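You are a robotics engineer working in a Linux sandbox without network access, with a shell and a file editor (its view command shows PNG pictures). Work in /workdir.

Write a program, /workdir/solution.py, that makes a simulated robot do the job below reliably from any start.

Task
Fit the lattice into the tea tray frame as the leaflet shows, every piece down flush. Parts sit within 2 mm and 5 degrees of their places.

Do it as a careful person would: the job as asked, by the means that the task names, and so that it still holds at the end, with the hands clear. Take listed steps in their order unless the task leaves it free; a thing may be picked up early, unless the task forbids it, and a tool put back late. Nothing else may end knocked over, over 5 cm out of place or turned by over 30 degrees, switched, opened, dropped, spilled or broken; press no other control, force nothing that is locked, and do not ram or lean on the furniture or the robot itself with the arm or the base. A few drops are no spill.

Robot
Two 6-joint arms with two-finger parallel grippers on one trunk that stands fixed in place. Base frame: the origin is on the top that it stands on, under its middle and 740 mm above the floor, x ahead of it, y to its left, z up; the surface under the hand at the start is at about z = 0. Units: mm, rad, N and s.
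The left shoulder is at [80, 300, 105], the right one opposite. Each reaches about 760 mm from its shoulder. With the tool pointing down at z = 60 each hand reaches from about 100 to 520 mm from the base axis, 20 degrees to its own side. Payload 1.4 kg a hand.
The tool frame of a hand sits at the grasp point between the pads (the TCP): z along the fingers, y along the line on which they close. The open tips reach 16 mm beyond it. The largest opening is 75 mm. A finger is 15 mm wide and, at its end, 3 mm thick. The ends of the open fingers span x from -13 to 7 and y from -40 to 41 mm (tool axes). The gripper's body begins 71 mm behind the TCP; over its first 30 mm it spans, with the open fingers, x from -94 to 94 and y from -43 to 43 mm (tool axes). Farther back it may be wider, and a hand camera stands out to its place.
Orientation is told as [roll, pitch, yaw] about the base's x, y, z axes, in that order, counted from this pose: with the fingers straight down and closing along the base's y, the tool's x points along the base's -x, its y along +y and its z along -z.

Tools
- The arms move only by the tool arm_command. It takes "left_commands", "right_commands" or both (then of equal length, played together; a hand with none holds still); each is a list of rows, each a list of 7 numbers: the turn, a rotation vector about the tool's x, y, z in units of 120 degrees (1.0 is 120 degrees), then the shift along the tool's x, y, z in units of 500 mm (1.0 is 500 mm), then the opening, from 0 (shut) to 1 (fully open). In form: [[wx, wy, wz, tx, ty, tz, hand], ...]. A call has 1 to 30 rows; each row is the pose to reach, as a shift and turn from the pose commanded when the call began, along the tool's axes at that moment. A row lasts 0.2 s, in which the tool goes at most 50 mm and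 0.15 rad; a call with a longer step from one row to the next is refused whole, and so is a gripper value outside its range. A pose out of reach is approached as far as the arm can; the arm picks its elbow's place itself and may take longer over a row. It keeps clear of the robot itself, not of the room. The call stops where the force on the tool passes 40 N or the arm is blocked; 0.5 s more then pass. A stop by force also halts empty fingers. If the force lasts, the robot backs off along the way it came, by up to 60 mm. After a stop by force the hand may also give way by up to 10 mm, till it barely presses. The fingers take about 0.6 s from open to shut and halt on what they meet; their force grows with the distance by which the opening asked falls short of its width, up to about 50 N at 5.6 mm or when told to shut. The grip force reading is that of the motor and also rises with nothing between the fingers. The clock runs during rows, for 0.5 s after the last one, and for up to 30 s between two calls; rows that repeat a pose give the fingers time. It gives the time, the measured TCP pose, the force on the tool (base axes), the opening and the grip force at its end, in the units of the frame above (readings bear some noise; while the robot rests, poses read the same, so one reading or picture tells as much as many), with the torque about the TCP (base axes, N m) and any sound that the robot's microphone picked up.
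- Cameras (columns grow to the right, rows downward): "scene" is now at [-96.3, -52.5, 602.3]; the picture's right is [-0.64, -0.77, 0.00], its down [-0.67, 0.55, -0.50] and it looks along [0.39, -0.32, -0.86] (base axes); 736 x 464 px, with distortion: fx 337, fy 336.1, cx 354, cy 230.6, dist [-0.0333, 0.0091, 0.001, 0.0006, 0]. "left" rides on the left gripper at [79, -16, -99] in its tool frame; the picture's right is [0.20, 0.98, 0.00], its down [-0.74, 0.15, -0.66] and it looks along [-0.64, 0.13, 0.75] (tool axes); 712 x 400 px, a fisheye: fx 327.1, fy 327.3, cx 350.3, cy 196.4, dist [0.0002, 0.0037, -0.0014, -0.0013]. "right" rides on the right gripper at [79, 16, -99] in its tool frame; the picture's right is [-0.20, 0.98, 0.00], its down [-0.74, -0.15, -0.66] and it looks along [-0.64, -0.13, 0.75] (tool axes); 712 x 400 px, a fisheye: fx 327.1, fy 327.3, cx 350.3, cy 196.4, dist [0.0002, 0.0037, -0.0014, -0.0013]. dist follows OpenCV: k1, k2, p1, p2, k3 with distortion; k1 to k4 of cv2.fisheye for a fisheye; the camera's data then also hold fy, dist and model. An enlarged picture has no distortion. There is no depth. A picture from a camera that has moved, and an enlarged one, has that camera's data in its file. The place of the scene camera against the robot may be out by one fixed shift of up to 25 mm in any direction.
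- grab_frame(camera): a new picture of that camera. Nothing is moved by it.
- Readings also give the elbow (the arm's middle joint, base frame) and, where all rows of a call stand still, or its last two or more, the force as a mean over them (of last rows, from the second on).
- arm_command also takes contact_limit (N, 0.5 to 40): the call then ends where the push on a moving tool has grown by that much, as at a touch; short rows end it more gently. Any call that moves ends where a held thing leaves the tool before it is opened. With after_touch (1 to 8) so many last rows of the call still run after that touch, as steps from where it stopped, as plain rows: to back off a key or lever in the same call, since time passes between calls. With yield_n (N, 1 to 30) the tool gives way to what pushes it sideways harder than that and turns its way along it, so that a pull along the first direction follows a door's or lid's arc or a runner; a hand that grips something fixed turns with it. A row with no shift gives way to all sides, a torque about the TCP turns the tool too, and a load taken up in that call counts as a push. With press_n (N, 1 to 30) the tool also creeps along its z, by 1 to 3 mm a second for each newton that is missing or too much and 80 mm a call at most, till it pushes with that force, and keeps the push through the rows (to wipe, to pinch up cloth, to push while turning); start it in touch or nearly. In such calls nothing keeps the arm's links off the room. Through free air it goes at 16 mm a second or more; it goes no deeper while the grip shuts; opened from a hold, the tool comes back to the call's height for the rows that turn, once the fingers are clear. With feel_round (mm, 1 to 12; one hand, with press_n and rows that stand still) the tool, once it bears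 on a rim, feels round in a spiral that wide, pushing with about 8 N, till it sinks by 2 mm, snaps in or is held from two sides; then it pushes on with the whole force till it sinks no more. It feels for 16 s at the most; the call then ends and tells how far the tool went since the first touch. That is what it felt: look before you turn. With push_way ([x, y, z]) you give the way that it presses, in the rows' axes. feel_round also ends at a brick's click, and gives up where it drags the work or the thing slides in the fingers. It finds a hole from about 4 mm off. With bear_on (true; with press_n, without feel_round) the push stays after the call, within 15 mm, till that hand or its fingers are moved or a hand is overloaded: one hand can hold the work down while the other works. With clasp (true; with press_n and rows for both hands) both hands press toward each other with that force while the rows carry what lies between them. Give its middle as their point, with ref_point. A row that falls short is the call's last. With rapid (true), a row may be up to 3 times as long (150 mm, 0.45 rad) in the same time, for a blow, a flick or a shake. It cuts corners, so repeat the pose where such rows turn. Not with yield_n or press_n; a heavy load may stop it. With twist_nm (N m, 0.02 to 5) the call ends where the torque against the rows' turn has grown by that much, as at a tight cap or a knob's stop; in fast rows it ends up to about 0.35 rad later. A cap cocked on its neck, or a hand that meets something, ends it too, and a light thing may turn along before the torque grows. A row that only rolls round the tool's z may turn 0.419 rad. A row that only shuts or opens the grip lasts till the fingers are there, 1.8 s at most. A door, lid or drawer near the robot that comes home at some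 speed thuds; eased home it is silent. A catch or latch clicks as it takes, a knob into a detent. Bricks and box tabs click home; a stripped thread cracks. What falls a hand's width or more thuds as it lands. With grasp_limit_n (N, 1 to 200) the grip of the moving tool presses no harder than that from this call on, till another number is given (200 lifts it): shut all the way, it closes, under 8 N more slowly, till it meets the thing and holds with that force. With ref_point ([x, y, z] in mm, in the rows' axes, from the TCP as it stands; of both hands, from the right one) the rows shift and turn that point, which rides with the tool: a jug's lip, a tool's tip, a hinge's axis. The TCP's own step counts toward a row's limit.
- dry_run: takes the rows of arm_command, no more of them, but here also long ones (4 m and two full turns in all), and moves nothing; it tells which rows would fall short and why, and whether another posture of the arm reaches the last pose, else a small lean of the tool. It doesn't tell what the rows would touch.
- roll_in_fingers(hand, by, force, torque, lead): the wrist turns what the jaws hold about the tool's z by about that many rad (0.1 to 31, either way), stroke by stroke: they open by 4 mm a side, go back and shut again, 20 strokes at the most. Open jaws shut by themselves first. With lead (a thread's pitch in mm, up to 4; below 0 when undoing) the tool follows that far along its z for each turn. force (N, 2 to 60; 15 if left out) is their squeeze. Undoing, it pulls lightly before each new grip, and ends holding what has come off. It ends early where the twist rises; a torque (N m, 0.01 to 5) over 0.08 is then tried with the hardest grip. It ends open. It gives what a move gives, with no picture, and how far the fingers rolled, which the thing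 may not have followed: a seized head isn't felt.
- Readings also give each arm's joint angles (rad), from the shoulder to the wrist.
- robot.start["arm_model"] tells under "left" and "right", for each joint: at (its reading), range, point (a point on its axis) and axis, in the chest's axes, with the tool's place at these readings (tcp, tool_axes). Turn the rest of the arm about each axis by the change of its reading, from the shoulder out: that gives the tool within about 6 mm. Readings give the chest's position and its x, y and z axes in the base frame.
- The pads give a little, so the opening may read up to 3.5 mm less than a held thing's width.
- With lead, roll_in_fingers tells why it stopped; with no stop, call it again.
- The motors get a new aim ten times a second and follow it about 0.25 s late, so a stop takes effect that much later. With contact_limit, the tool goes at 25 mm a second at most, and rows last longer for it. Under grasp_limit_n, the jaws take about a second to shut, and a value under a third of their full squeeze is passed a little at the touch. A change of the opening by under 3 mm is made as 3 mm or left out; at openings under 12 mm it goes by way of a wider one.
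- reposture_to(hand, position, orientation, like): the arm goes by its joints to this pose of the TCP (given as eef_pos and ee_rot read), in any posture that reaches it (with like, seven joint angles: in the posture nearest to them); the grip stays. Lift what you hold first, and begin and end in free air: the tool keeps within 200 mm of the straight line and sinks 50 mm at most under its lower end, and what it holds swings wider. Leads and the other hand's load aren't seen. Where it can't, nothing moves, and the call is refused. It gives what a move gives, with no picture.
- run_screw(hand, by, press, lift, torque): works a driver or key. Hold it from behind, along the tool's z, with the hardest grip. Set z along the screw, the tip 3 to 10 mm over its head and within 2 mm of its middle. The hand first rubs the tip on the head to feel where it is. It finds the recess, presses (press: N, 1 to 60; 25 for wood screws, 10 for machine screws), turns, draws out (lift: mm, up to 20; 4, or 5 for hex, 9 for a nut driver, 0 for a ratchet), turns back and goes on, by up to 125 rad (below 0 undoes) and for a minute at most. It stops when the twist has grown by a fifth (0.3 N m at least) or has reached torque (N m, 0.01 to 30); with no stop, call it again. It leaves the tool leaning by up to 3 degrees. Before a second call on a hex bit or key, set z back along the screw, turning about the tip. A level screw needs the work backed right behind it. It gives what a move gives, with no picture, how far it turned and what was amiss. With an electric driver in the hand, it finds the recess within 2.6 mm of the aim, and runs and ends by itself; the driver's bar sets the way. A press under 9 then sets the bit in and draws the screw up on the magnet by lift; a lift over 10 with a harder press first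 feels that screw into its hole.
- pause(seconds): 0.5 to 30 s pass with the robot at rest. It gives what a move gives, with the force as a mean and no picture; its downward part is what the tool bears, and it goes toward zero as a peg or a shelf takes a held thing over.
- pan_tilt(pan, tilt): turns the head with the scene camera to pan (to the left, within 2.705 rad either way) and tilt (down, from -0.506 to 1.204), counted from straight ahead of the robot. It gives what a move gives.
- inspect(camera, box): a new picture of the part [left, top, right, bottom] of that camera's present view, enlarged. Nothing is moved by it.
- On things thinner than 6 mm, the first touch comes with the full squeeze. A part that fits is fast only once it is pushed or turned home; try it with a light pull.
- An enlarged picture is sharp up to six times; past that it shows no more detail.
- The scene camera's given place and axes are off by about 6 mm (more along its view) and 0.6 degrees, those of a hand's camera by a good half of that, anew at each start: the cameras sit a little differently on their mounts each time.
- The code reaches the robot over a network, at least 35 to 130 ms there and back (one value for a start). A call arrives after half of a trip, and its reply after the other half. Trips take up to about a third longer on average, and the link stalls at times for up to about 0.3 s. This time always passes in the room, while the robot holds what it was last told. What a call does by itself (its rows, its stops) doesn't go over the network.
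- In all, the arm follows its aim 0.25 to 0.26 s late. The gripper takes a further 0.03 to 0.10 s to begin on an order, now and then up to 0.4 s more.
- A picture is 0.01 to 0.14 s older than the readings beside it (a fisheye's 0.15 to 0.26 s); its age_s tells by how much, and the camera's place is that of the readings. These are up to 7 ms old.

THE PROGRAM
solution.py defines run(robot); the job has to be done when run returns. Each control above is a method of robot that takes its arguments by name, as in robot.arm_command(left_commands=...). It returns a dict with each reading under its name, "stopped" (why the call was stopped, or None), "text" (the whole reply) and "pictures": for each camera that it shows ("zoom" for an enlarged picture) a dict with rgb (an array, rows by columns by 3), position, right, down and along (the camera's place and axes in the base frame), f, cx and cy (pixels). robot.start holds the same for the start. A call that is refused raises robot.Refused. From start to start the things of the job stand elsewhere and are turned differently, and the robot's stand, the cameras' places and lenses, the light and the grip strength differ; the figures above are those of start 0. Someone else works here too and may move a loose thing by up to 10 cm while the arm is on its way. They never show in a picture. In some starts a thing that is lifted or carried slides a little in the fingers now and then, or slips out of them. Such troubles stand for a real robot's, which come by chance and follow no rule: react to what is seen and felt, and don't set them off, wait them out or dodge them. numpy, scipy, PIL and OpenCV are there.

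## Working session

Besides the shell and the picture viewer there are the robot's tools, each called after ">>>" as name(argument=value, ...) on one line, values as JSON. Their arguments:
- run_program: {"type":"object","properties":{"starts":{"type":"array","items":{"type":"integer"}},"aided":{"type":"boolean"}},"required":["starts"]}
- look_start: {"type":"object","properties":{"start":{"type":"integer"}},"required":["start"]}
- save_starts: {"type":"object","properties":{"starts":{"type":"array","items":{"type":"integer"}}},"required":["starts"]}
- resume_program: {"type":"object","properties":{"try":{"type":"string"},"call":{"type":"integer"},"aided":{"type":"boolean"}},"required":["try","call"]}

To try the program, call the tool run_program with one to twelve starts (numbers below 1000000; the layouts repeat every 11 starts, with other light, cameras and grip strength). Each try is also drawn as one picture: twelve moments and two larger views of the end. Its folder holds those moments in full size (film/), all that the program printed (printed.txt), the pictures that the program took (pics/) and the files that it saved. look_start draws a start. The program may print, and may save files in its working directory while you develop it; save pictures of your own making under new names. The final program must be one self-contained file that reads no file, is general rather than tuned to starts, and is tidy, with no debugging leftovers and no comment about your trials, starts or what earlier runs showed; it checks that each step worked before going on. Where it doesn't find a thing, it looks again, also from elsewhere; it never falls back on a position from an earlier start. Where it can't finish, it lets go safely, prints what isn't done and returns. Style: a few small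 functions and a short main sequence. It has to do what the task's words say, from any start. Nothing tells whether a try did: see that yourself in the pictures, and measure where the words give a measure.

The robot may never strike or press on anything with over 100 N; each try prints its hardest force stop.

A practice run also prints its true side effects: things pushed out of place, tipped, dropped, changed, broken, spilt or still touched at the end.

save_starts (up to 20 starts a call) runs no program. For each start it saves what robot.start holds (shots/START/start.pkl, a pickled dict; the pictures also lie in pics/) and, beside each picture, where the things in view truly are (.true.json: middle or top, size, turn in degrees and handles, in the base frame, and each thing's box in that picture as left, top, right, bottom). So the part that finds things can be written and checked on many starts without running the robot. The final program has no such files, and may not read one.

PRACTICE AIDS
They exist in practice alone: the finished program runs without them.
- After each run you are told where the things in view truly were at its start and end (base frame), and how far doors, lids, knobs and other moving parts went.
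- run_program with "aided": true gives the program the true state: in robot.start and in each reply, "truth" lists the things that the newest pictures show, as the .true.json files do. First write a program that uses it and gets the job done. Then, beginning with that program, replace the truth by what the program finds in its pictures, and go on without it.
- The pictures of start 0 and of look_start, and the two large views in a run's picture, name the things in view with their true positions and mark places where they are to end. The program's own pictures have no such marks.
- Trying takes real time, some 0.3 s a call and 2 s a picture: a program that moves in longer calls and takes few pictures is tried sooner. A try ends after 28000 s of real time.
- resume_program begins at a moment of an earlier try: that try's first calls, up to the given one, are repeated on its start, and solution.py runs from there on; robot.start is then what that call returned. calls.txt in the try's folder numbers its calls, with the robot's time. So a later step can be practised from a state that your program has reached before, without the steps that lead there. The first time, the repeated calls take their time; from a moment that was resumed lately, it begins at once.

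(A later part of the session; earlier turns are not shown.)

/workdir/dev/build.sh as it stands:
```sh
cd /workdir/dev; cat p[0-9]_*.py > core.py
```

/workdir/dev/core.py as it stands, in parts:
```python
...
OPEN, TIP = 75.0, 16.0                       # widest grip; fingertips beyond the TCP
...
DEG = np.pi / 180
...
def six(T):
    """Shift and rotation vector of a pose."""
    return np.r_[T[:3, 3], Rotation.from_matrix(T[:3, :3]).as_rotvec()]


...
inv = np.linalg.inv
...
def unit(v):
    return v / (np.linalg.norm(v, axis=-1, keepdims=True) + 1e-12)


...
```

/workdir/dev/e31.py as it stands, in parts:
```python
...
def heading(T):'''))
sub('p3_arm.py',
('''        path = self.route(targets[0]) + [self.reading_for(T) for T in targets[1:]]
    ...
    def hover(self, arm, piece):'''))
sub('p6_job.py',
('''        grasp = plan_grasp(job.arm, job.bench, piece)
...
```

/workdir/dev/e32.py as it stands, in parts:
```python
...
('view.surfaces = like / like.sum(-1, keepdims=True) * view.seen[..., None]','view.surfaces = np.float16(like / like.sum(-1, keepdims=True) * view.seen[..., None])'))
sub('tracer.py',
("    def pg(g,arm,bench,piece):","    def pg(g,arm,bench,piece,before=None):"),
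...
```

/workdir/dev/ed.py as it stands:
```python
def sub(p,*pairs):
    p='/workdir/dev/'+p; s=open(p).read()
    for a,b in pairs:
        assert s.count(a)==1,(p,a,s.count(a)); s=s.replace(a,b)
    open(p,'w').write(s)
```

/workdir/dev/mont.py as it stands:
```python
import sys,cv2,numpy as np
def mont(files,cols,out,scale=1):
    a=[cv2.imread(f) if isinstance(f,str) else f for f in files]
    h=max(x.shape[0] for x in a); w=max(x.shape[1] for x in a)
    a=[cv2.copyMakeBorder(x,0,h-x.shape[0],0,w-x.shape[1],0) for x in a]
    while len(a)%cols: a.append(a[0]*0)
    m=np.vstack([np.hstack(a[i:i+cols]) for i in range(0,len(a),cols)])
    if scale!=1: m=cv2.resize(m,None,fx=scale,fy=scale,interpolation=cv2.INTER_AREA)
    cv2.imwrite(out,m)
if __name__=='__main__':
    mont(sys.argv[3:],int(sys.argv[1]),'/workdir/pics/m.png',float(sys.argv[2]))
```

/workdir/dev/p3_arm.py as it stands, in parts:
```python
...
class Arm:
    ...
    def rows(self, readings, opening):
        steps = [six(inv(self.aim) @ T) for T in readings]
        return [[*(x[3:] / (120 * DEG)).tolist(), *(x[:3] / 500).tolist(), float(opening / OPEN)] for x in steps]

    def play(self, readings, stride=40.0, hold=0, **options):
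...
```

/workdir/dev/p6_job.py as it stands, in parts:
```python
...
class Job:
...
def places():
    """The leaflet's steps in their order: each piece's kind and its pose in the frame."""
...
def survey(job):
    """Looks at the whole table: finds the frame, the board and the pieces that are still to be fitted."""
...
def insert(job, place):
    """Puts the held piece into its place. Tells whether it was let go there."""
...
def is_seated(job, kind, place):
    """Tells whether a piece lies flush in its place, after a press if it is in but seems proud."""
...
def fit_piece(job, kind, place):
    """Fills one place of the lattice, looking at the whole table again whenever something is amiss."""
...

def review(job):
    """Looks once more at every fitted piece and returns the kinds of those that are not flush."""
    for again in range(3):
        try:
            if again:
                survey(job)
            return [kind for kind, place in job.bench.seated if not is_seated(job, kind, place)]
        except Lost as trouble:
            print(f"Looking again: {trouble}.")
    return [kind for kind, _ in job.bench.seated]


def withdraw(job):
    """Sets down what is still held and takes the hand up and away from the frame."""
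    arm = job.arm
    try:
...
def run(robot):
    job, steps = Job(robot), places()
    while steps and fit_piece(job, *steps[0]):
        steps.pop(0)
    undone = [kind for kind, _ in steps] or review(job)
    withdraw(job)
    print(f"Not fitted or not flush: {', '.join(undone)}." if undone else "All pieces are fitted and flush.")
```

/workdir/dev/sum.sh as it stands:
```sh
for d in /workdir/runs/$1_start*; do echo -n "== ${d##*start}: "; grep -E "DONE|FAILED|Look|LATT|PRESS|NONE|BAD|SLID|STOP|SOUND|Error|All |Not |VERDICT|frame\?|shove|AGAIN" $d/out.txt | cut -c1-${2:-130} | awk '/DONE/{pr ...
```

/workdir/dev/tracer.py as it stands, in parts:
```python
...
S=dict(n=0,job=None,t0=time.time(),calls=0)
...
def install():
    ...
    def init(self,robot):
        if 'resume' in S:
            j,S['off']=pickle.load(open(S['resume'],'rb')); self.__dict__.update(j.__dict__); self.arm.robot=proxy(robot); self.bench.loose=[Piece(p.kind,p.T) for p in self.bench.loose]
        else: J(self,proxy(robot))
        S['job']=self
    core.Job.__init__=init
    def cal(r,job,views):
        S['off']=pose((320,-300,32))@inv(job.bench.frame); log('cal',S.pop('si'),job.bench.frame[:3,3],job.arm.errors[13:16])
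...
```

```bash
cd /workdir; sed -n 503,508p runs/040_start65/calls.txt
```

```text
503 679.4 s dry_run
504 682.4 s arm_command
505 685.4 s arm_command
506 686.4 s arm_command
507 686.4 s grab_frame
508 687.9 s dry_run
```

>>> resume_program(try="040_start65", call=507, aided=false)

```text
start 65: the program ran to its end; ended at 689 s after 11 calls; force stops 0; side effects: none; picture: runs/041_start65/film.png
truly, at the start (base frame, mm): tea tray frame middle [320.0, -300.0, 21.0], turned -90.0 degrees; maple lattice strip middle [280.0, 40.0, 18.0], turned 0.0 degrees; maple lattice strip middle [280.0, -5.0, 18.0], turned 0.0 degrees; maple lattice strip middle [280.0, -50.0, 18.0], turned 0.0 degrees; padauk lattice strip middle [280.0, -550.0, 18.0], turned 0.0 degrees; padauk lattice strip middle [280.0, -595.0, 18.0], turned 0.0 degrees; padauk lattice strip middle [280.0, -640.0, 18.0], turned 0.0 degrees; walnut diagonal middle [168.0, -108.0, 18.0], turned -81.0 degrees; walnut diagonal middle [152.0, -300.0, 5.0], turned -96.0 degrees; walnut diagonal middle [233.0, -477.0, 18.0], turned 92.0 degrees; walnut diagonal middle [80.0, -468.0, 9.0], turned -166.0 degrees; walnut diagonal middle [295.0, -95.0, 18.0], turned 0.0 degrees; walnut diagonal middle [295.0, -140.0, 18.0], turned 0.0 degrees; walnut diagonal middle [285.0, -716.0, 5.0], turned -5.0 degrees; walnut diagonal middle [295.0, -460.0, 18.0], turned 0.0 degrees; mdf backing board middle [430.0, 250.0, 9.0], turned -90.0 degrees
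truly, at the end (base frame, mm): tea tray frame middle [320.0, -300.0, 21.0], turned -90.0 degrees; maple lattice strip middle [269.0, -300.0, 23.0], turned 90.0 degrees; maple lattice strip middle [320.0, -300.0, 23.0], turned -90.0 degrees; maple lattice strip middle [371.0, -300.0, 23.0], turned -90.0 degrees; padauk lattice strip middle [320.0, -300.0, 23.0], turned 0.0 degrees; padauk lattice strip middle [320.0, -351.0, 23.0], turned 0.0 degrees; padauk lattice strip middle [320.0, -249.0, 23.0], turned 0.0 degrees; walnut diagonal middle [244.0, -274.0, 23.0], turned -135.0 degrees; walnut diagonal middle [153.0, -427.0, 5.0], turned -85.0 degrees; walnut diagonal middle [397.0, -325.0, 23.0], turned -135.0 degrees; walnut diagonal middle [243.0, -325.0, 23.0], turned 135.0 degrees; walnut diagonal middle [346.0, -376.0, 23.0], turned 45.0 degrees; walnut diagonal middle [346.0, -223.0, 23.0], turned -45.0 degrees; walnut diagonal middle [396.0, -274.0, 23.0], turned -45.0 degrees; mdf backing board middle [430.0, 250.0, 9.0], turned -90.0 degrees; lattice tray job board middle [320.0, -300.0, 5.0], turned -90.0 degrees
[125.2 -430.5 63.0 0.0 1.1 176.0] [-1.4 -0.6  2.5  1.2  1.6  1.8]
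[142.5 -429.0 19.2 58.2 2.5 -164.4] 13 : row 10, 11, 12, 13 (row 10: body; short by 5.0 mm and 0.0 rad; no clear posture reaches th
[149.0 -428.4 17.2 -0.0 -0.0 -174.1] 5 : row 4, 5 (row 4: body; short by 4.0 mm and 0.0 rad; no clear posture reaches the last pose
[144.9 -428.8 18.5 22.7 1.0 -172.6] 5 : row 4, 5 (row 4: body; short by 17.0 mm and 0.0 rad; no clear posture reaches the last pos
[149.0 -428.4 18.4 0.0 0.0 5.0] 18 : row 14, 15, 16, 17, 18 (row 14: joint 6 at its end (1 is at the shoulder); short by 7.0 mm and 3.054 rad; another posture
[154.0 -428.0 17.2 -0.0 -0.0 -174.1] 5 : row 5 (row 5: body; short by 31.0 mm and 0.0 rad; no clear posture reaches the last pose f
[144.9 -428.8 17.9 0.7 -14.9 4.9] 19 : row 14, 15, 16, 17, 18, 19 (row 14: joint 6 at its end (1 is at the shoulder); short by 7.0 mm and 3.124 rad; another pos
[149.9 -428.4 18.5 22.7 1.0 -172.6] 5 : row 4, 5 (row 4: body; short by 14.0 mm and 0.0 rad; no clear posture reaches the last pos
[141.0 -429.1 18.6 45.1 2.0 -168.3] 12 : row 10, 11, 12 (row 10: body; short by 4.0 mm and 0.0 rad; no clear posture reaches the la
[141.0 -429.1 17.6 1.3 -29.8 4.9] 20 : row 15, 16, 17, 18, 19, 20 (row 15: joint 6 at its end (1 is at the shoulder); short by 7.0 mm and 3.054 rad; no clear po
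[146.0 -428.7 18.6 45.1 2.0 -168.3] 11 : row 10, 11 (row 10: body; short by 23.0 mm and 0.0 rad; no clear posture reaches the last 
[146.0 -428.7 17.6 1.3 -29.8 4.9] 20 : row 15, 16, 17, 18, 19, 20 (row 15: joint 6 at its end (1 is at the shoulder); short by 6.0 mm and 3.089 rad; another pos
None
```

```bash
cd /workdir/dev; python - <<'E'
from ed import sub
sub('p3_arm.py',('''        steps = [six(inv(self.aim) @ T) for T in readings]
        return [[*(x[3:] / (120 * DEG)).tolist(), *(x[:3] / 500).tolist(), float(opening / OPEN)] for x in steps]
''','''        """Command rows for these readings; their turns run on smoothly past half a turn."""
        rows, turn = [], np.zeros(3)
        for T in readings:
            shift, short = np.split(six(inv(self.aim) @ T), 2)
            turn = min((short, short - 2 * np.pi * unit(short)), key=lambda way: np.linalg.norm(way - turn))
            rows.append([*(turn / (120 * DEG)).tolist(), *(shift / 500).tolist(), float(opening / OPEN)])
        return rows
'''))
E
sh build.sh
```

```text
(no output)
```

>>> resume_program(try="040_start65", call=507, aided=false)

```text
start 65: the program ran to its end; ended at 688 s after 4 calls; force stops 0; side effects: none; picture: runs/042_start65/film.png
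truly, at the start (base frame, mm): tea tray frame middle [320.0, -300.0, 21.0], turned -90.0 degrees; maple lattice strip middle [280.0, 40.0, 18.0], turned 0.0 degrees; maple lattice strip middle [280.0, -5.0, 18.0], turned 0.0 degrees; maple lattice strip middle [280.0, -50.0, 18.0], turned 0.0 degrees; padauk lattice strip middle [280.0, -550.0, 18.0], turned 0.0 degrees; padauk lattice strip middle [280.0, -595.0, 18.0], turned 0.0 degrees; padauk lattice strip middle [280.0, -640.0, 18.0], turned 0.0 degrees; walnut diagonal middle [168.0, -108.0, 18.0], turned -81.0 degrees; walnut diagonal middle [152.0, -300.0, 5.0], turned -96.0 degrees; walnut diagonal middle [233.0, -477.0, 18.0], turned 92.0 degrees; walnut diagonal middle [80.0, -468.0, 9.0], turned -166.0 degrees; walnut diagonal middle [295.0, -95.0, 18.0], turned 0.0 degrees; walnut diagonal middle [295.0, -140.0, 18.0], turned 0.0 degrees; walnut diagonal middle [285.0, -716.0, 5.0], turned -5.0 degrees; walnut diagonal middle [295.0, -460.0, 18.0], turned 0.0 degrees; mdf backing board middle [430.0, 250.0, 9.0], turned -90.0 degrees
truly, at the end (base frame, mm): tea tray frame middle [320.0, -300.0, 21.0], turned -90.0 degrees; maple lattice strip middle [269.0, -300.0, 23.0], turned 90.0 degrees; maple lattice strip middle [320.0, -300.0, 23.0], turned -90.0 degrees; maple lattice strip middle [371.0, -300.0, 23.0], turned -90.0 degrees; padauk lattice strip middle [320.0, -300.0, 23.0], turned 0.0 degrees; padauk lattice strip middle [320.0, -351.0, 23.0], turned 0.0 degrees; padauk lattice strip middle [320.0, -249.0, 23.0], turned 0.0 degrees; walnut diagonal middle [244.0, -274.0, 23.0], turned -135.0 degrees; walnut diagonal middle [153.0, -427.0, 5.0], turned -85.0 degrees; walnut diagonal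 middle [397.0, -325.0, 23.0], turned -135.0 degrees; walnut diagonal middle [243.0, -325.0, 23.0], turned 135.0 degrees; walnut diagonal middle [346.0, -376.0, 23.0], turned 45.0 degrees; walnut diagonal middle [346.0, -223.0, 23.0], turned -45.0 degrees; walnut diagonal middle [396.0, -274.0, 23.0], turned -45.0 degrees; mdf backing board middle [430.0, 250.0, 9.0], turned -90.0 degrees; lattice tray job board middle [320.0, -300.0, 5.0], turned -90.0 degrees
[125.1 -430.6 63.2 0.0 1.0 176.0] [-1.4 -0.6  2.5  1.2  1.6  1.8]
[142.5 -429.0 19.2 58.2 2.5 -164.4] 13 : row 10, 11, 12, 13 (row 10: body; short by 6.0 mm and 0.0 rad; no clear posture reaches th
[149.0 -428.4 17.2 -0.0 -0.0 -174.1] 5 : row 4, 5 (row 4: body; short by 4.0 mm and 0.0 rad; no clear posture reaches the last pose
[144.9 -428.8 18.5 22.7 1.0 -172.6] 5 : row 4, 5 (row 4: body; short by 17.0 mm and 0.0 rad; no clear posture reaches the last pos
[149.0 -428.4 18.4 0.0 0.0 5.0] 18 every row is in reach
<core.Grasp object at 0x7f438a4c86d0>
```

```bash
cd /workdir/dev; python - <<'E'
from ed import sub
sub('p6_job.py',
('''def review(job):
    """Looks once more at every fitted piece and returns the kinds of those that are not flush."""
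    for again in range(3):
        try:
            if again:
                survey(job)
            return [kind for kind, place in job.bench.seated if not is_seated(job, kind, place)]
        except Lost as trouble:
            print(f"Looking again: {trouble}.")
    return [kind for kind, _ in job.bench.seated]
''','''def review(job):
    """Looks once more at every fitted piece; a place whose piece is not flush counts as open again."""
    for again in range(3):
        try:
            if again:
                survey(job)
            job.bench.seated = [(kind, place) for kind, place in job.bench.seated if is_seated(job, kind, place)]
            return
        except Lost as trouble:
            print(f"Looking again: {trouble}.")


def open_places(job):
    return [(kind, place) for kind, place in places() if not any(np.allclose(place, filled) for _, filled in job.bench.seated)]
'''),
('''    job, steps = Job(robot), places()
    while steps and fit_piece(job, *steps[0]):
        steps.pop(0)
    undone = [kind for kind, _ in steps] or review(job)
    withdraw(job)
''','''    job = Job(robot)
    for _ in range(2):
        if not open_places(job) or not all(fit_piece(job, kind, place) for kind, place in open_places(job)):
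            break
        review(job)
    withdraw(job)
    undone = [kind for kind, _ in open_places(job)]
'''))
sub('tracer.py',('''    if 'resume' in S:
        f=core.fit_piece; S['k']=0
        def skip(job,*a):
            S['k']+=1; return True if S['k']<=len(job.bench.seated) else f(job,*a)
        core.fit_piece=skip
''',''))
E
sh build.sh; cd ..
cat > solution.py <<'E'
import sys; sys.path.insert(0,'/workdir/dev')
from tracer import run
E
rm -rf runs/0[01]*_start*/pics runs/02*_start*/pics
```

```text
(no output)
```

>>> run_program(starts=[55,56,57,58,59,60,61,62,63,64,76], aided=true)

```text
start 55: the program ran to its end; ended at 885 s after 619 calls; force stops 1, the hardest at 40 N; side effects: none; picture: runs/043_start55/film.png
truly, at the start (base frame, mm): tea tray frame middle [320.0, -300.0, 21.0], turned -90.0 degrees; maple lattice strip middle [353.0, 44.0, 18.0], turned -180.0 degrees; maple lattice strip middle [280.0, -5.0, 18.0], turned 0.0 degrees; maple lattice strip middle [280.0, -50.0, 18.0], turned 0.0 degrees; padauk lattice strip middle [280.0, -550.0, 18.0], turned 0.0 degrees; padauk lattice strip middle [280.0, -595.0, 18.0], turned 0.0 degrees; padauk lattice strip middle [382.0, -628.0, 18.0], turned 176.0 degrees; walnut diagonal middle [84.0, -121.0, 9.0], turned -121.0 degrees; walnut diagonal middle [142.0, -377.0, 9.0], turned 45.0 degrees; walnut diagonal middle [144.0, -503.0, 14.0], turned -172.0 degrees; walnut diagonal middle [205.0, -460.0, 18.0], turned 0.0 degrees; walnut diagonal middle [295.0, -95.0, 18.0], turned 0.0 degrees; walnut diagonal middle [295.0, -140.0, 18.0], turned 0.0 degrees; walnut diagonal middle [295.0, -505.0, 18.0], turned 0.0 degrees; walnut diagonal middle [333.0, -672.0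, 18.0], turned -151.0 degrees; mdf backing board middle [430.0, 250.0, 9.0], turned -90.0 degrees
truly, at the end (base frame, mm):

start 56: the program ran to its end; ended at 947 s after 660 calls; force stops 0; side effects: none; picture: runs/043_start56/film.png
truly, at the start (base frame, mm): tea tray frame middle [320.0, -300.0, 21.0], turned -90.0 degrees; maple lattice strip middle [280.0, 40.0, 18.0], turned 0.0 degrees; maple lattice strip middle [280.0, -5.0, 18.0], turned 0.0 degrees; maple lattice strip middle [280.0, -50.0, 18.0], turned 0.0 degrees; padauk lattice strip middle [280.0, -550.0, 18.0], turned 0.0 degrees; padauk lattice strip middle [365.0, -590.0, 18.0], turned -9.0 degrees; padauk lattice strip middle [280.0, -640.0, 18.0], turned 0.0 degrees; walnut diagonal middle [145.0, -93.0, 14.0], turned -30.0 degrees; walnut diagonal middle [151.0, -178.0, 15.0], turned -161.0 degrees; walnut diagonal middle [259.0, -503.0, 18.0], turned 23.0 degrees; walnut diagonal middle [166.0, -503.0, 18.0], turned 8.0 degrees; walnut diagonal middle [295.0, -95.0, 18.0], turned 0.0 degrees; walnut diagonal middle [295.0, -140.0, 18.0], turned 0.0 degrees; walnut diagonal middle [353.0, -714.0, 10.0], turned -122.0 degrees; walnut diagonal middle [295.0, -460.0, 18.0], turned 0.0 degrees; mdf backing board middle [430.0, 250.0, 9.0], turned -90.0 degrees
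truly, at the end (base frame, mm): tea tray frame middle [320.0, -300.0, 21.0], turned -90.0 degrees; maple lattice strip middle [269.0, -300.0, 23.0], turned -90.0 degrees; maple lattice strip middle [371.0, -300.0, 23.0], turned 90.0 degrees; maple lattice strip middle [320.0, -300.0, 23.0], turned 90.0 degrees; padauk lattice strip middle [320.0, -300.0, 23.0], turned 0.0 degrees; padauk lattice strip middle [320.0, -351.0, 23.0], turned 0.0 degrees; padauk lattice strip middle [320.0, -249.0, 23.0], turned 0.0 degrees; walnut diagonal middle [243.0, -274.0, 23.0], turned -135.0 degrees; walnut diagonal middle [244.0, -325.0, 23.0], turned 134.0 degrees; walnut diagonal middle [397.0, -325.0, 23.0], turned 45.0 degrees; walnut diagonal middle [295.0, -224.0, 23.0], turned 45.0 degrees; walnut diagonal middle [345.0, -377.0, 23.0], turned 46.0 degrees; walnut diagonal middle [346.0, -223.0, 23.0], turned -45.0 degrees; walnut diagonal middle [295.0, -376.0, 23.0], turned -45.0 degrees; walnut diagonal middle [397.0, -275.0, 23.0], turned -45.0 degrees; mdf backing board middle [430.0, 250.0, 9.0], turned -90.0 degrees

start 57: the program ran to its end; ended at 1040 s after 711 calls; force stops 0; side effects: none; picture: runs/043_start57/film.png
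truly, at the start (base frame, mm): tea tray frame middle [320.0, -300.0, 21.0], turned -90.0 degrees; maple lattice strip middle [361.0, 42.0, 18.0], turned -176.0 degrees; maple lattice strip middle [280.0, -5.0, 18.0], turned 0.0 degrees; maple lattice strip middle [323.0, -48.0, 18.0], turned -4.0 degrees; padauk lattice strip middle [344.0, -570.0, 18.0], turned 1.0 degrees; padauk lattice strip middle [280.0, -595.0, 18.0], turned 0.0 degrees; padauk lattice strip middle [304.0, -692.0, 18.0], turned -162.0 degrees; walnut diagonal middle [155.0, -110.0, 16.0], turned 3.0 degrees; walnut diagonal middle [148.0, -209.0, 10.0], turned -50.0 degrees; walnut diagonal middle [182.0, -469.0, 18.0], turned -53.0 degrees; walnut diagonal middle [70.0, -472.0, 9.0], turned -135.0 degrees; walnut diagonal middle [295.0, -95.0, 18.0], turned 0.0 degrees; walnut diagonal middle [295.0, -140.0, 18.0], turned 0.0 degrees; walnut diagonal middle [295.0, -505.0, 18.0], turned 0.0 degrees; walnut diagonal middle [295.0, -460.0, 18.0], turned 0.0 degrees; mdf backing board middle [430.0, 250.0, 9.0], turned -90.0 degrees
truly, at the end (base frame, mm):

start 58: the program ran to its end; ended at 888 s after 631 calls; force stops 0; side effects: none; picture: runs/043_start58/film.png
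truly, at the start (base frame, mm): tea tray frame middle [320.0, -300.0, 21.0], turned -90.0 degrees; maple lattice strip middle [360.0, 40.0, 18.0], turned -178.0 degrees; maple lattice strip middle [280.0, -5.0, 18.0], turned 0.0 degrees; maple lattice strip middle [280.0, -50.0, 18.0], turned 0.0 degrees; padauk lattice strip middle [280.0, -550.0, 18.0], turned 0.0 degrees; padauk lattice strip middle [280.0, -595.0, 18.0], turned 0.0 degrees; padauk lattice strip middle [280.0, -640.0, 18.0], turned 0.0 degrees; walnut diagonal middle [91.0, -83.0, 9.0], turned 132.0 degrees; walnut diagonal middle [205.0, -505.0, 18.0], turned 0.0 degrees; walnut diagonal middle [169.0, -469.0, 18.0], turned 179.0 degrees; walnut diagonal middle [295.0, -95.0, 18.0], turned 0.0 degrees; walnut diagonal middle [295.0, -140.0, 18.0], turned 0.0 degrees; walnut diagonal middle [287.0, -684.0, 18.0], turned 12.0 degrees; walnut diagonal middle [295.0, -460.0, 18.0], turned 0.0 degrees; mdf backing board middle [430.0, 250.0, 9.0], turned -90.0 degrees; lattice tray job board middle [320.0, -300.0, 5.0], turned -90.0 degrees
truly, at the end (base frame, mm): tea tray frame middle [320.0, -300.0, 21.0], turned -90.0 degrees; maple lattice strip middle [320.0, -300.0, 23.0], turned 90.0 degrees; maple lattice strip middle [269.0, -300.0, 23.0], turned -90.0 degrees; maple lattice strip middle [371.0, -300.0, 23.0], turned -90.0 degrees; padauk lattice strip middle [320.0, -300.0, 23.0], turned 0.0 degrees; padauk lattice strip middle [320.0, -351.0, 23.0], turned 0.0 degrees; padauk lattice strip middle [320.0, -249.0, 23.0], turned 0.0 degrees; walnut diagonal middle [295.0, -376.0, 23.0], turned 135.0 degrees; walnut diagonal middle [243.0, -325.0, 23.0], turned 135.0 degrees; walnut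 diagonal middle [345.0, -376.0, 23.0], turned 45.0 degrees; walnut diagonal middle [243.0, -274.0, 23.0], turned 45.0 degrees; walnut diagonal middle [396.0, -325.0, 23.0], turned 45.0 degrees; walnut diagonal middle [346.0, -223.0, 23.0], turned -45.0 degrees; walnut diagonal middle [294.0, -224.0, 23.0], turned 45.0 degrees; walnut diagonal middle [396.0, -275.0, 23.0], turned -45.0 degrees; mdf backing board middle [430.0, 250.0, 9.0], turned -90.0 degrees

start 59: the program ran to its end; ended at 920 s after 658 calls; force stops 0; side effects: none; picture: runs/043_start59/film.png
truly, at the start (base frame, mm): tea tray frame middle [320.0, -300.0, 21.0], turned -90.0 degrees; maple lattice strip middle [280.0, 40.0, 18.0], turned 0.0 degrees; maple lattice strip middle [280.0, -5.0, 18.0], turned 0.0 degrees; maple lattice strip middle [280.0, -50.0, 18.0], turned 0.0 degrees; padauk lattice strip middle [333.0, -582.0, 18.0], turned 179.0 degrees; padauk lattice strip middle [320.0, -683.0, 18.0], turned 176.0 degrees; padauk lattice strip middle [280.0, -640.0, 18.0], turned 0.0 degrees; walnut diagonal middle [95.0, -126.0, 9.0], turned -26.0 degrees; walnut diagonal middle [203.0, -457.0, 18.0], turned -82.0 degrees; walnut diagonal middle [205.0, -505.0, 18.0], turned 0.0 degrees; walnut diagonal middle [109.0, -467.0, 9.0], turned 48.0 degrees; walnut diagonal middle [295.0, -95.0, 18.0], turned 0.0 degrees; walnut diagonal middle [295.0, -140.0, 18.0], turned 0.0 degrees; walnut diagonal middle [309.0, -531.0, 18.0], turned 115.0 degrees; walnut diagonal middle [295.0, -460.0, 18.0], turned 0.0 degrees; mdf backing board middle [430.0, 250.0, 9.0], turned -90.0 degrees
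truly, at the end (base frame, mm): tea tray frame middle [320.0, -300.0, 21.0], turned -90.0 degrees; maple lattice strip middle [269.0, -300.0, 23.0], turned 90.0 degrees; maple lattice strip middle [320.0, -300.0, 23.0], turned 90.0 degrees; maple lattice strip middle [371.0, -300.0, 23.0], turned 90.0 degrees; padauk lattice strip middle [320.0, -249.0, 23.0], turned -180.0 degrees; padauk lattice strip middle [320.0, -351.0, 23.0], turned -180.0 degrees; padauk lattice strip middle [320.0, -300.0, 23.0], turned 0.0 degrees; walnut diagonal middle [294.0, -223.0, 23.0], turned -135.0 degrees; walnut diagonal middle [243.0, -274.0, 23.0], turned 45.0 degrees; walnut diagonal middle [396.0, -325.0, 23.0], turned 46.0 degrees; walnut diagonal middle [295.0, -376.0, 23.0], turned -45.0 degrees; walnut diagonal middle [346.0, -377.0, 23.0], turned 45.0 degrees; walnut diagonal middle [345.0, -223.0, 23.0], turned -45.0 degrees; walnut diagonal middle [243.0, -325.0, 23.0], turned 135.0 degrees; walnut diagonal middle [396.0, -274.0, 23.0], turned -45.0 degrees; mdf backing board middle [430.0, 250.0, 9.0], turned -90.0 degrees

start 60: the program ran to its end; ended at 979 s after 685 calls; force stops 0; side effects: none; picture: runs/043_start60/film.png
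truly, at the start (base frame, mm): tea tray frame middle [320.0, -300.0, 21.0], turned -90.0 degrees; maple lattice strip middle [280.0, 40.0, 18.0], turned 0.0 degrees; maple lattice strip middle [280.0, -5.0, 18.0], turned 0.0 degrees; maple lattice strip middle [280.0, -50.0, 18.0], turned 0.0 degrees; padauk lattice strip middle [280.0, -550.0, 18.0], turned 0.0 degrees; padauk lattice strip middle [357.0, -685.0, 18.0], turned 172.0 degrees; padauk lattice strip middle [374.0, -592.0, 18.0], turned 11.0 degrees; walnut diagonal middle [156.0, -115.0, 9.0], turned 86.0 degrees; walnut diagonal middle [106.0, -186.0, 9.0], turned -99.0 degrees; walnut diagonal middle [205.0, -505.0, 18.0], turned 0.0 degrees; walnut diagonal middle [100.0, -509.0, 9.0], turned -60.0 degrees; walnut diagonal middle [295.0, -95.0, 18.0], turned 0.0 degrees; walnut diagonal middle [295.0, -140.0, 18.0], turned 0.0 degrees; walnut diagonal middle [295.0, -505.0, 18.0], turned 0.0 degrees; walnut diagonal middle [291.0, -432.0, 18.0], turned -2.0 degrees; mdf backing board middle [430.0, 250.0, 9.0], turned -90.0 degrees
truly, at the end (base frame, mm): tea tray frame middle [320.0, -300.0, 21.0], turned -90.0 degrees; maple lattice strip middle [269.0, -300.0, 23.0], turned -90.0 degrees; maple lattice strip middle [320.0, -300.0, 23.0], turned -90.0 degrees; maple lattice strip middle [371.0, -300.0, 23.0], turned -90.0 degrees; padauk lattice strip middle [320.0, -300.0, 23.0], turned 0.0 degrees; padauk lattice strip middle [320.0, -351.0, 23.0], turned -180.0 degrees; padauk lattice strip middle [320.0, -249.0, 23.0], turned 0.0 degrees; walnut diagonal middle [295.0, -376.0, 23.0], turned -44.0 degrees; walnut diagonal middle [243.0, -325.0, 23.0], turned 135.0 degrees; walnut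 diagonal middle [396.0, -274.0, 23.0], turned -45.0 degrees; walnut diagonal middle [295.0, -224.0, 23.0], turned 45.0 degrees; walnut diagonal middle [345.0, -376.0, 23.0], turned 45.0 degrees; walnut diagonal middle [345.0, -223.0, 23.0], turned -45.0 degrees; walnut diagonal middle [396.0, -325.0, 23.0], turned 45.0 degrees; walnut diagonal middle [243.0, -275.0, 23.0], turned 45.0 degrees; mdf backing board middle [430.0, 250.0, 9.0], turned -90.0 degrees

start 61: the program ran to its end; ended at 938 s after 645 calls; force stops 0; side effects: none; picture: runs/043_start61/film.png
truly, at the start (base frame, mm): tea tray frame middle [320.0, -300.0, 21.0], turned -90.0 degrees; maple lattice strip middle [280.0, 40.0, 18.0], turned 0.0 degrees; maple lattice strip middle [280.0, -5.0, 18.0], turned 0.0 degrees; maple lattice strip middle [280.0, -50.0, 18.0], turned 0.0 degrees; padauk lattice strip middle [280.0, -550.0, 18.0], turned 0.0 degrees; padauk lattice strip middle [374.0, -598.0, 18.0], turned 4.0 degrees; padauk lattice strip middle [280.0, -640.0, 18.0], turned 0.0 degrees; walnut diagonal middle [142.0, -110.0, 14.0], turned 16.0 degrees; walnut diagonal middle [94.0, -159.0, 9.0], turned 16.0 degrees; walnut diagonal middle [67.0, -463.0, 9.0], turned 166.0 degrees; walnut diagonal middle [220.0, -482.0, 18.0], turned -130.0 degrees; walnut diagonal middle [295.0, -95.0, 18.0], turned 0.0 degrees; walnut diagonal middle [295.0, -140.0, 18.0], turned 0.0 degrees; walnut diagonal middle [295.0, -460.0, 18.0], turned 0.0 degrees; mdf backing board middle [430.0, 250.0, 9.0], turned -90.0 degrees; buffing cloth middle [128.0, -859.0, 20.0], its own corners [[16.0, -883.0, 1.0], [123.0, -880.0, 1.0], [251.0, -781.0, 1.0], [109.0, -914.0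, 22.0]], 20% lying open
truly, at the end (base frame, mm): tea tray frame middle [320.0, -300.0, 21.0], turned -90.0 degrees; maple lattice strip middle [269.0, -300.0, 23.0], turned 90.0 degrees; maple lattice strip middle [320.0, -300.0, 23.0], turned 90.0 degrees; maple lattice strip middle [371.0, -300.0, 23.0], turned 90.0 degrees; padauk lattice strip middle [320.0, -300.0, 23.0], turned 0.0 degrees; padauk lattice strip middle [320.0, -351.0, 23.0], turned 0.0 degrees; padauk lattice strip middle [320.0, -249.0, 23.0], turned 0.0 degrees; walnut diagonal middle [243.0, -326.0, 23.0], turned -45.0 degrees; walnut diagonal middle [244.0, -275.0, 23.0], turned 45.0 degrees; walnut diagonal middle [295.0, -223.0, 23.0], turned 45.0 degrees; walnut diagonal middle [396.0, -274.0, 23.0], turned 135.0 degrees; walnut diagonal middle [345.0, -223.0, 23.0], turned -45.0 degrees; walnut diagonal middle [345.0, -377.0, 23.0], turned 45.0 degrees; walnut diagonal middle [294.0, -376.0, 23.0], turned -45.0 degrees; walnut diagonal middle [397.0, -325.0, 23.0], turned 45.0 degrees; mdf backing board middle [430.0, 250.0, 9.0], turned -90.0 degrees

start 62: the program ran to its end; ended at 1079 s after 749 calls; force stops 0; side effects: none; picture: runs/043_start62/film.png
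truly, at the start (base frame, mm): tea tray frame middle [320.0, -300.0, 21.0], turned -90.0 degrees; maple lattice strip middle [280.0, 40.0, 18.0], turned 0.0 degrees; maple lattice strip middle [280.0, -5.0, 18.0], turned 0.0 degrees; maple lattice strip middle [280.0, -50.0, 18.0], turned 0.0 degrees; padauk lattice strip middle [323.0, -532.0, 18.0], turned -177.0 degrees; padauk lattice strip middle [280.0, -595.0, 18.0], turned 0.0 degrees; padauk lattice strip middle [280.0, -640.0, 18.0], turned 0.0 degrees; walnut diagonal middle [205.0, -95.0, 18.0], turned 0.0 degrees; walnut diagonal middle [142.0, -149.0, 13.0], turned -141.0 degrees; walnut diagonal middle [76.0, -477.0, 9.0], turned 84.0 degrees; walnut diagonal middle [205.0, -460.0, 18.0], turned 0.0 degrees; walnut diagonal middle [295.0, -95.0, 18.0], turned 0.0 degrees; walnut diagonal middle [295.0, -140.0, 18.0], turned 0.0 degrees; walnut diagonal middle [295.0, -505.0, 18.0], turned 0.0 degrees; walnut diagonal middle [347.0, -713.0, 5.0], turned -8.0 degrees; mdf backing board middle [430.0, 250.0, 9.0], turned -90.0 degrees
truly, at the end (base frame, mm):

start 63: the program ran to its end; ended at 980 s after 671 calls; force stops 0; side effects: none; picture: runs/043_start63/film.png
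truly, at the start (base frame, mm): tea tray frame middle [320.0, -300.0, 21.0], turned -90.0 degrees; maple lattice strip middle [280.0, 40.0, 18.0], turned 0.0 degrees; maple lattice strip middle [280.0, -5.0, 18.0], turned 0.0 degrees; maple lattice strip middle [390.0, -40.0, 18.0], turned -177.0 degrees; padauk lattice strip middle [283.0, -567.0, 18.0], turned 178.0 degrees; padauk lattice strip middle [280.0, -595.0, 18.0], turned 0.0 degrees; padauk lattice strip middle [280.0, -640.0, 18.0], turned 0.0 degrees; walnut diagonal middle [112.0, -108.0, 9.0], turned -9.0 degrees; walnut diagonal middle [130.0, -176.0, 9.0], turned 51.0 degrees; walnut diagonal middle [110.0, -485.0, 9.0], turned 72.0 degrees; walnut diagonal middle [218.0, -473.0, 18.0], turned 170.0 degrees; walnut diagonal middle [295.0, -95.0, 18.0], turned 0.0 degrees; walnut diagonal middle [295.0, -140.0, 18.0], turned 0.0 degrees; walnut diagonal middle [295.0, -505.0, 18.0], turned 0.0 degrees; walnut diagonal middle [295.0, -460.0, 18.0], turned 0.0 degrees; mdf backing board middle [430.0, 250.0, 9.0], turned -90.0 degrees
truly, at the end (base frame, mm): tea tray frame middle [320.0, -300.0, 21.0], turned -90.0 degrees; maple lattice strip middle [371.0, -300.0, 23.0], turned 90.0 degrees; maple lattice strip middle [320.0, -300.0, 23.0], turned -90.0 degrees; maple lattice strip middle [269.0, -300.0, 23.0], turned 90.0 degrees; padauk lattice strip middle [320.0, -351.0, 23.0], turned -180.0 degrees; padauk lattice strip middle [320.0, -300.0, 23.0], turned 0.0 degrees; padauk lattice strip middle [320.0, -249.0, 23.0], turned 0.0 degrees; walnut diagonal middle [294.0, -224.0, 23.0], turned -135.0 degrees; walnut diagonal middle [244.0, -326.0, 23.0], turned -45.0 degrees; walnut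 diagonal middle [295.0, -376.0, 23.0], turned 135.0 degrees; walnut diagonal middle [346.0, -377.0, 23.0], turned -134.0 degrees; walnut diagonal middle [396.0, -325.0, 23.0], turned 45.0 degrees; walnut diagonal middle [346.0, -223.0, 23.0], turned -45.0 degrees; walnut diagonal middle [243.0, -275.0, 23.0], turned 45.0 degrees; walnut diagonal middle [396.0, -274.0, 23.0], turned -45.0 degrees; mdf backing board middle [430.0, 250.0, 9.0], turned -90.0 degrees

start 64: the program ran to its end; ended at 984 s after 746 calls; force stops 0; side effects: none; picture: runs/043_start64/film.png
truly, at the start (base frame, mm): tea tray frame middle [320.0, -300.0, 21.0], turned -90.0 degrees; maple lattice strip middle [323.0, 17.0, 18.0], turned -180.0 degrees; maple lattice strip middle [280.0, -5.0, 18.0], turned 0.0 degrees; maple lattice strip middle [365.0, -49.0, 18.0], turned -177.0 degrees; padauk lattice strip middle [280.0, -550.0, 18.0], turned 0.0 degrees; padauk lattice strip middle [280.0, -595.0, 18.0], turned 0.0 degrees; padauk lattice strip middle [280.0, -640.0, 18.0], turned 0.0 degrees; walnut diagonal middle [205.0, -95.0, 18.0], turned 0.0 degrees; walnut diagonal middle [145.0, -296.0, 14.0], turned -26.0 degrees; walnut diagonal middle [80.0, -473.0, 9.0], turned -105.0 degrees; walnut diagonal middle [205.0, -460.0, 18.0], turned 0.0 degrees; walnut diagonal middle [295.0, -95.0, 18.0], turned 0.0 degrees; walnut diagonal middle [295.0, -140.0, 18.0], turned 0.0 degrees; walnut diagonal middle [277.0, -712.0, 5.0], turned -6.0 degrees; walnut diagonal middle [295.0, -460.0, 18.0], turned 0.0 degrees; mdf backing board middle [430.0, 250.0, 9.0], turned -90.0 degrees
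truly, at the end (base frame, mm): tea tray frame middle [320.0, -300.0, 21.0], turned -90.0 degrees; maple lattice strip middle [269.0, -300.0, 23.0], turned 90.0 degrees; maple lattice strip middle [320.0, -300.0, 23.0], turned 90.0 degrees; maple lattice strip middle [371.0, -300.0, 23.0], turned -90.0 degrees; padauk lattice strip middle [320.0, -351.0, 23.0], turned 0.0 degrees; padauk lattice strip middle [320.0, -300.0, 23.0], turned 0.0 degrees; padauk lattice strip middle [320.0, -249.0, 23.0], turned 0.0 degrees; walnut diagonal middle [397.0, -325.0, 23.0], turned 45.0 degrees; walnut diagonal middle [295.0, -223.0, 23.0], turned 45.0 degrees; walnut diagonal middle [244.0, -325.0, 23.0], turned -45.0 degrees; walnut diagonal middle [345.0, -223.0, 23.0], turned -45.0 degrees; walnut diagonal middle [243.0, -274.0, 23.0], turned 46.0 degrees; walnut diagonal middle [397.0, -274.0, 23.0], turned -45.0 degrees; walnut diagonal middle [294.0, -376.0, 23.0], turned 135.0 degrees; walnut diagonal middle [346.0, -376.0, 23.0], turned 45.0 degrees; mdf backing board middle [430.0, 250.0, 9.0], turned -90.0 degrees

start 76: the program ran to its end; ended at 762 s after 433 calls; force stops 0; side effects: lattice high0 is still touched; lattice high2 is still touched; picture: runs/043_start76/film.png
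truly, at the start (base frame, mm): tea tray frame middle [320.0, -300.0, 21.0], turned -90.0 degrees; maple lattice strip middle [280.0, 40.0, 18.0], turned 0.0 degrees; maple lattice strip middle [280.0, -5.0, 18.0], turned 0.0 degrees; maple lattice strip middle [280.0, -50.0, 18.0], turned 0.0 degrees; padauk lattice strip middle [280.0, -550.0, 18.0], turned 0.0 degrees; padauk lattice strip middle [280.0, -595.0, 18.0], turned 0.0 degrees; padauk lattice strip middle [280.0, -640.0, 18.0], turned 0.0 degrees; walnut diagonal middle [168.0, -108.0, 18.0], turned -81.0 degrees; walnut diagonal middle [152.0, -300.0, 5.0], turned -96.0 degrees; walnut diagonal middle [233.0, -477.0, 18.0], turned 92.0 degrees; walnut diagonal middle [80.0, -468.0, 9.0], turned -166.0 degrees; walnut diagonal middle [295.0, -95.0, 18.0], turned 0.0 degrees; walnut diagonal middle [295.0, -140.0, 18.0], turned 0.0 degrees; walnut diagonal middle [285.0, -716.0, 5.0], turned -5.0 degrees; walnut diagonal middle [295.0, -460.0, 18.0], turned 0.0 degrees; mdf backing board middle [430.0, 250.0, 9.0], turned -90.0 degrees
truly, at the end (base frame, mm): tea tray frame middle [177.0, -492.0, 20.0], turned -113.0 degrees; maple lattice strip middle [130.0, -472.0, 23.0], turned -113.0 degrees; maple lattice strip middle [177.0, -492.0, 23.0], turned -113.0 degrees; maple lattice strip middle [224.0, -511.0, 23.0], turned -113.0 degrees; padauk lattice strip middle [249.0, -652.0, 18.0], turned 5.0 degrees; padauk lattice strip middle [269.0, -659.0, 18.0], turned 5.0 degrees; padauk lattice strip middle [279.0, -667.0, 18.0], turned 5.0 degrees; walnut diagonal middle [168.0, -108.0, 18.0], turned -81.0 degrees; walnut diagonal middle [152.0, -300.0, 5.0], turned -96.0 degrees; walnut diagonal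 middle [135.0, -606.0, 5.0], turned 149.0 degrees; walnut diagonal middle [43.0, -470.0, 9.0], turned -149.0 degrees; walnut diagonal middle [295.0, -95.0, 18.0], turned 0.0 degrees; walnut diagonal middle [295.0, -140.0, 18.0], turned 0.0 degrees; walnut diagonal middle [285.0, -716.0, 5.0], turned -5.0 degrees; walnut diagonal middle [181.0, -622.0, 18.0], turned -23.0 degrees; mdf backing board middle [430.0, 250.0, 9.0], turned -90.0 degrees
```

```bash
cd /workdir; sh dev/sum.sh 043 110 12; grep -h "DONE walnut 14" runs/043*/out.txt | awk '{printf "%s/%s ",$1,$NF}'
```

```text
== 55: m1 m2 m3 p4 p5 p6 w7 w8 w9 w10 w11 
   618 STOP stopped in row 1 (right hand): the force on the tool passed its limit at 40 N (the readings are from  
   625 held BAD 47 0.41/120 [1.6 -0.4 -10.6 -0.0 -0.3 0.0] true- [-1.8 1.8 6.1] t 179 SLID w12 w13 w14 
   All pieces are fitted and flush. 
== 56: m1 
   149 held 7 0.74/125 [25.5 0.1 -11.8 -0.0 -0.0 0.2] true- [1.9 -0.1 -3.9] t 3 SLID m2 m3 p4 p5 p6 w7 w8 w9 w10 w11 w12 w13 w14 
   All pieces are fitted and flush. 
   946 VERDICT ok 
== 57: m1 m2 m3 p4 p5 
   394 held 23 0.91/90 [26.6 0.1 -15.1 0.1 0.2 0.1] true- [-0.7 0.6 -1.7] t 3 SLID p6 w7 w8 w9 w10 w11 w12 w13 w14 
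   All pieces are fitted and flush. 
== 58: m1 m2 m3 p4 p5 p6 w7 w8 w9 w10 w11 
   641 ON LATTICE [-0.7 -0.2 16.5 -0.1 0.1 0.0] w12 w13 w14 
   All pieces are fitted and flush. 
   888 VERDICT ok 
== 59: m1 m2 m3 p4 p5 p6 w7 w8 w9 w10 w11 w12 w13 w14 
   All pieces are fitted and flush. 
   920 VERDICT ok 
== 60: m1 m2 
   215 held 11 0.84/129 [24.2 0.1 -11.2 0.0 0.2 0.4] true- [0.7 -0.5 -4.6] t 3 SLID m3 p4 p5 p6 w7 w8 w9 w10 w11 w12 w13 w14 
   All pieces are fitted and flush. 
   978 VERDICT ok 
== 61: m1 m2 m3 p4 p5 p6 w7 w8 w9 w10 w11 
   672 ON LATTICE [-0.4 -0.4 16.1 -0.0 -0.1 0.1] w12 w13 w14 
   All pieces are fitted and flush. 
   938 VERDICT ok 
== 62: m1 m2 m3 p4 p5 p6 w7 w8 w9 w10 w11 
   Looking again: the fingers have missed a walnut piece. w12 w13 w14 
   All pieces are fitted and flush. 
== 63: m1 m2 m3 p4 p5 
   428 drop AGAIN w12/z1.3 w8/z3.3 w13/z3.3 w8/z2.8 w13/z2.9 w0/z2.0 w22/z2.2 p6 w7 w8 w9 w10 w11 w12 w13 w14 
   All pieces are fitted and flush. 
   980 VERDICT ok 
== 64: m1 m2 m3 p4 p5 p6 w7 w8 w9 w10 w11 w12 w13 w14 
   All pieces are fitted and flush. 
   984 VERDICT ok 
== 76: m1 m2 
   195 held BAD 11 0.33/132 [25.3 0.1 -9.8 -0.0 0.1 -0.1] true- [-2.3 2.8 -11.1] t 15 SLID 
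   229 frame? 14 0.11 504 [0.0 0.0 0.0 0.0 -0.0 -0.0] 
   Looking again: the frame is not where it was. m3 
   Looking again: the fingers have missed a padauk piece. 
   Looking again: the fingers have missed a padauk piece. 
   Looking again: the fingers have missed a padauk piece. 
   Looking again: the fingers have missed a padauk piece. 
   680 plan NONE (257,-655,20 y6 p1 r-0) dry 2 
   680 plan NONE (277,-663,18 y6 p0 r0) dry 0 
   Looking again: no padauk piece can be grasped. 
   Looking again: the fingers have missed a padauk piece. 

767/360 829/360 923/360 763/360 802/360 856/359 812/360 962/360 859/360 868/360 
```

```bash
cd /workdir
sed -n 15,34p runs/043_start76/out.txt | cut -c1-170; awk '$1>=598 && $1<=660' runs/043_start55/out.txt | cut -c1-260; cd runs/043_start76; python ../../dev/mont.py 2 0.55 d011_held.jpg d012*.jpg d013*.jpg d014*.jpg
```

```text
168 drop w12/z3.4 w0/z2.1 w22/z2.1
173 seat [0.2 -0.2] 8 [0.0 -1.0] 9 [0.5 0.5] TRUE(320,-300,23 y-90 t0)
173 DONE maple 2 call 112 real 223 MB 360
180 see 10 m (280,40,18 y0 p0 r-0) -> (280,40,18 y-0 p0 r0) 0.96 13 TRUE(280,40,18 y0 t0)
186 got w 8.20 [24.9 -9.8 0.1]
195 held BAD 11 0.33/132 [25.3 0.1 -9.8 -0.0 0.1 -0.1] true- [-2.3 2.8 -11.1] t 15 SLID
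195 rest (254,0,28 y26 p0 r0) piece (276,11,18 y26 p-0 r0)
212 see 12 m (277,12,22 y26 p0 r0) -> (276,12,18 y26 p0 r0) 0.97 1 TRUE(276,12,18 y26 t0)
221 got w 8.10 [25.7 -11.3 -0.0]
229 held 13 0.86/132 [25.8 0.1 -11.4 0.3 -0.0 -0.1] true- [-0.4 -0.7 -0.2] t 1 
229 frame? 14 0.11 504 [0.0 0.0 0.0 0.0 -0.0 -0.0]
Looking again: the frame is not where it was.
259 survey 6 p(278,-656,18 y8 p-0 r0) frame (177,-491,32 y-23 p0 r0)
287 held 15 0.88/130 [26.1 0.2 -11.6 0.3 -0.1 -0.0] true- [-0.3 -0.0 0.4] t 0 
294 lined [0.3 -0.3]
311 drop w12/z2.1 w0/z2.7 w22/z3.1
318 seat [0.2 0.0] 16 [0.0 0.0] 17 [0.5 0.0] TRUE(130,-472,23 y-113 t0)
318 DONE maple 3 call 204 real 359 MB 372
322 see 18 p (278,-656,18 y8 p-0 r0) -> (275,-652,18 y7 p3 r90) 0.97 13 TRUE(279,-658,18 y8 t0)
322 plan sides (300,-649,32 y-173 p-3 r-0) open 36 cost 22 push 0 dry 18
600 sunk [0.0 -0.1 12.3 -0.0 0.0 -0.0]
606 seat [-0.2 -0.8] 44 [-0.5 -1.5] 45 [0.0 0.0] TRUE(243,-275,23 y45 t0)
606 DONE walnut 11 call 416 real 511 MB 360
610 see 46 w (144,-378,9 y45 p-0 r0) -> (142,-379,5 y48 p0 r90) 0.89 13 TRUE(142,-378,8 y45 t127)
610 plan sides (142,-379,18 y48 p0 r0) open 26 cost 26 push 0 dry 23
618 STOP stopped in row 1 (right hand): the force on the tool passed its limit at 40 N (the readings are from after the stop); the commanded pose is now the measured one at (146,-381,18 y46 p-0 r-1) [-0.4 -0.6 0.0 2.7 1.0 1.6 -1.2] rows 3 
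619 got w 8.20 [-0.1 -10.8 -0.3]
625 held BAD 47 0.41/120 [1.6 -0.4 -10.6 -0.0 -0.3 0.0] true- [-1.8 1.8 6.1] t 179 SLID
625 rest (335,-489,29 y-36 p0 r0) piece (335,-489,18 y-36 p0 r0)
635 see 48 w (335,-489,13 y-36 p0 r-0) -> (335,-490,18 y-36 p-0 r-0) 0.88 1 TRUE(335,-489,18 y-36 t180)
644 got w 8.10 [0.9 -12.6 -0.3]
647 held 49 0.73/124 [1.4 -0.2 -12.5 0.0 -0.3 0.0] true- [-0.7 0.4 0.7] t 179 
```

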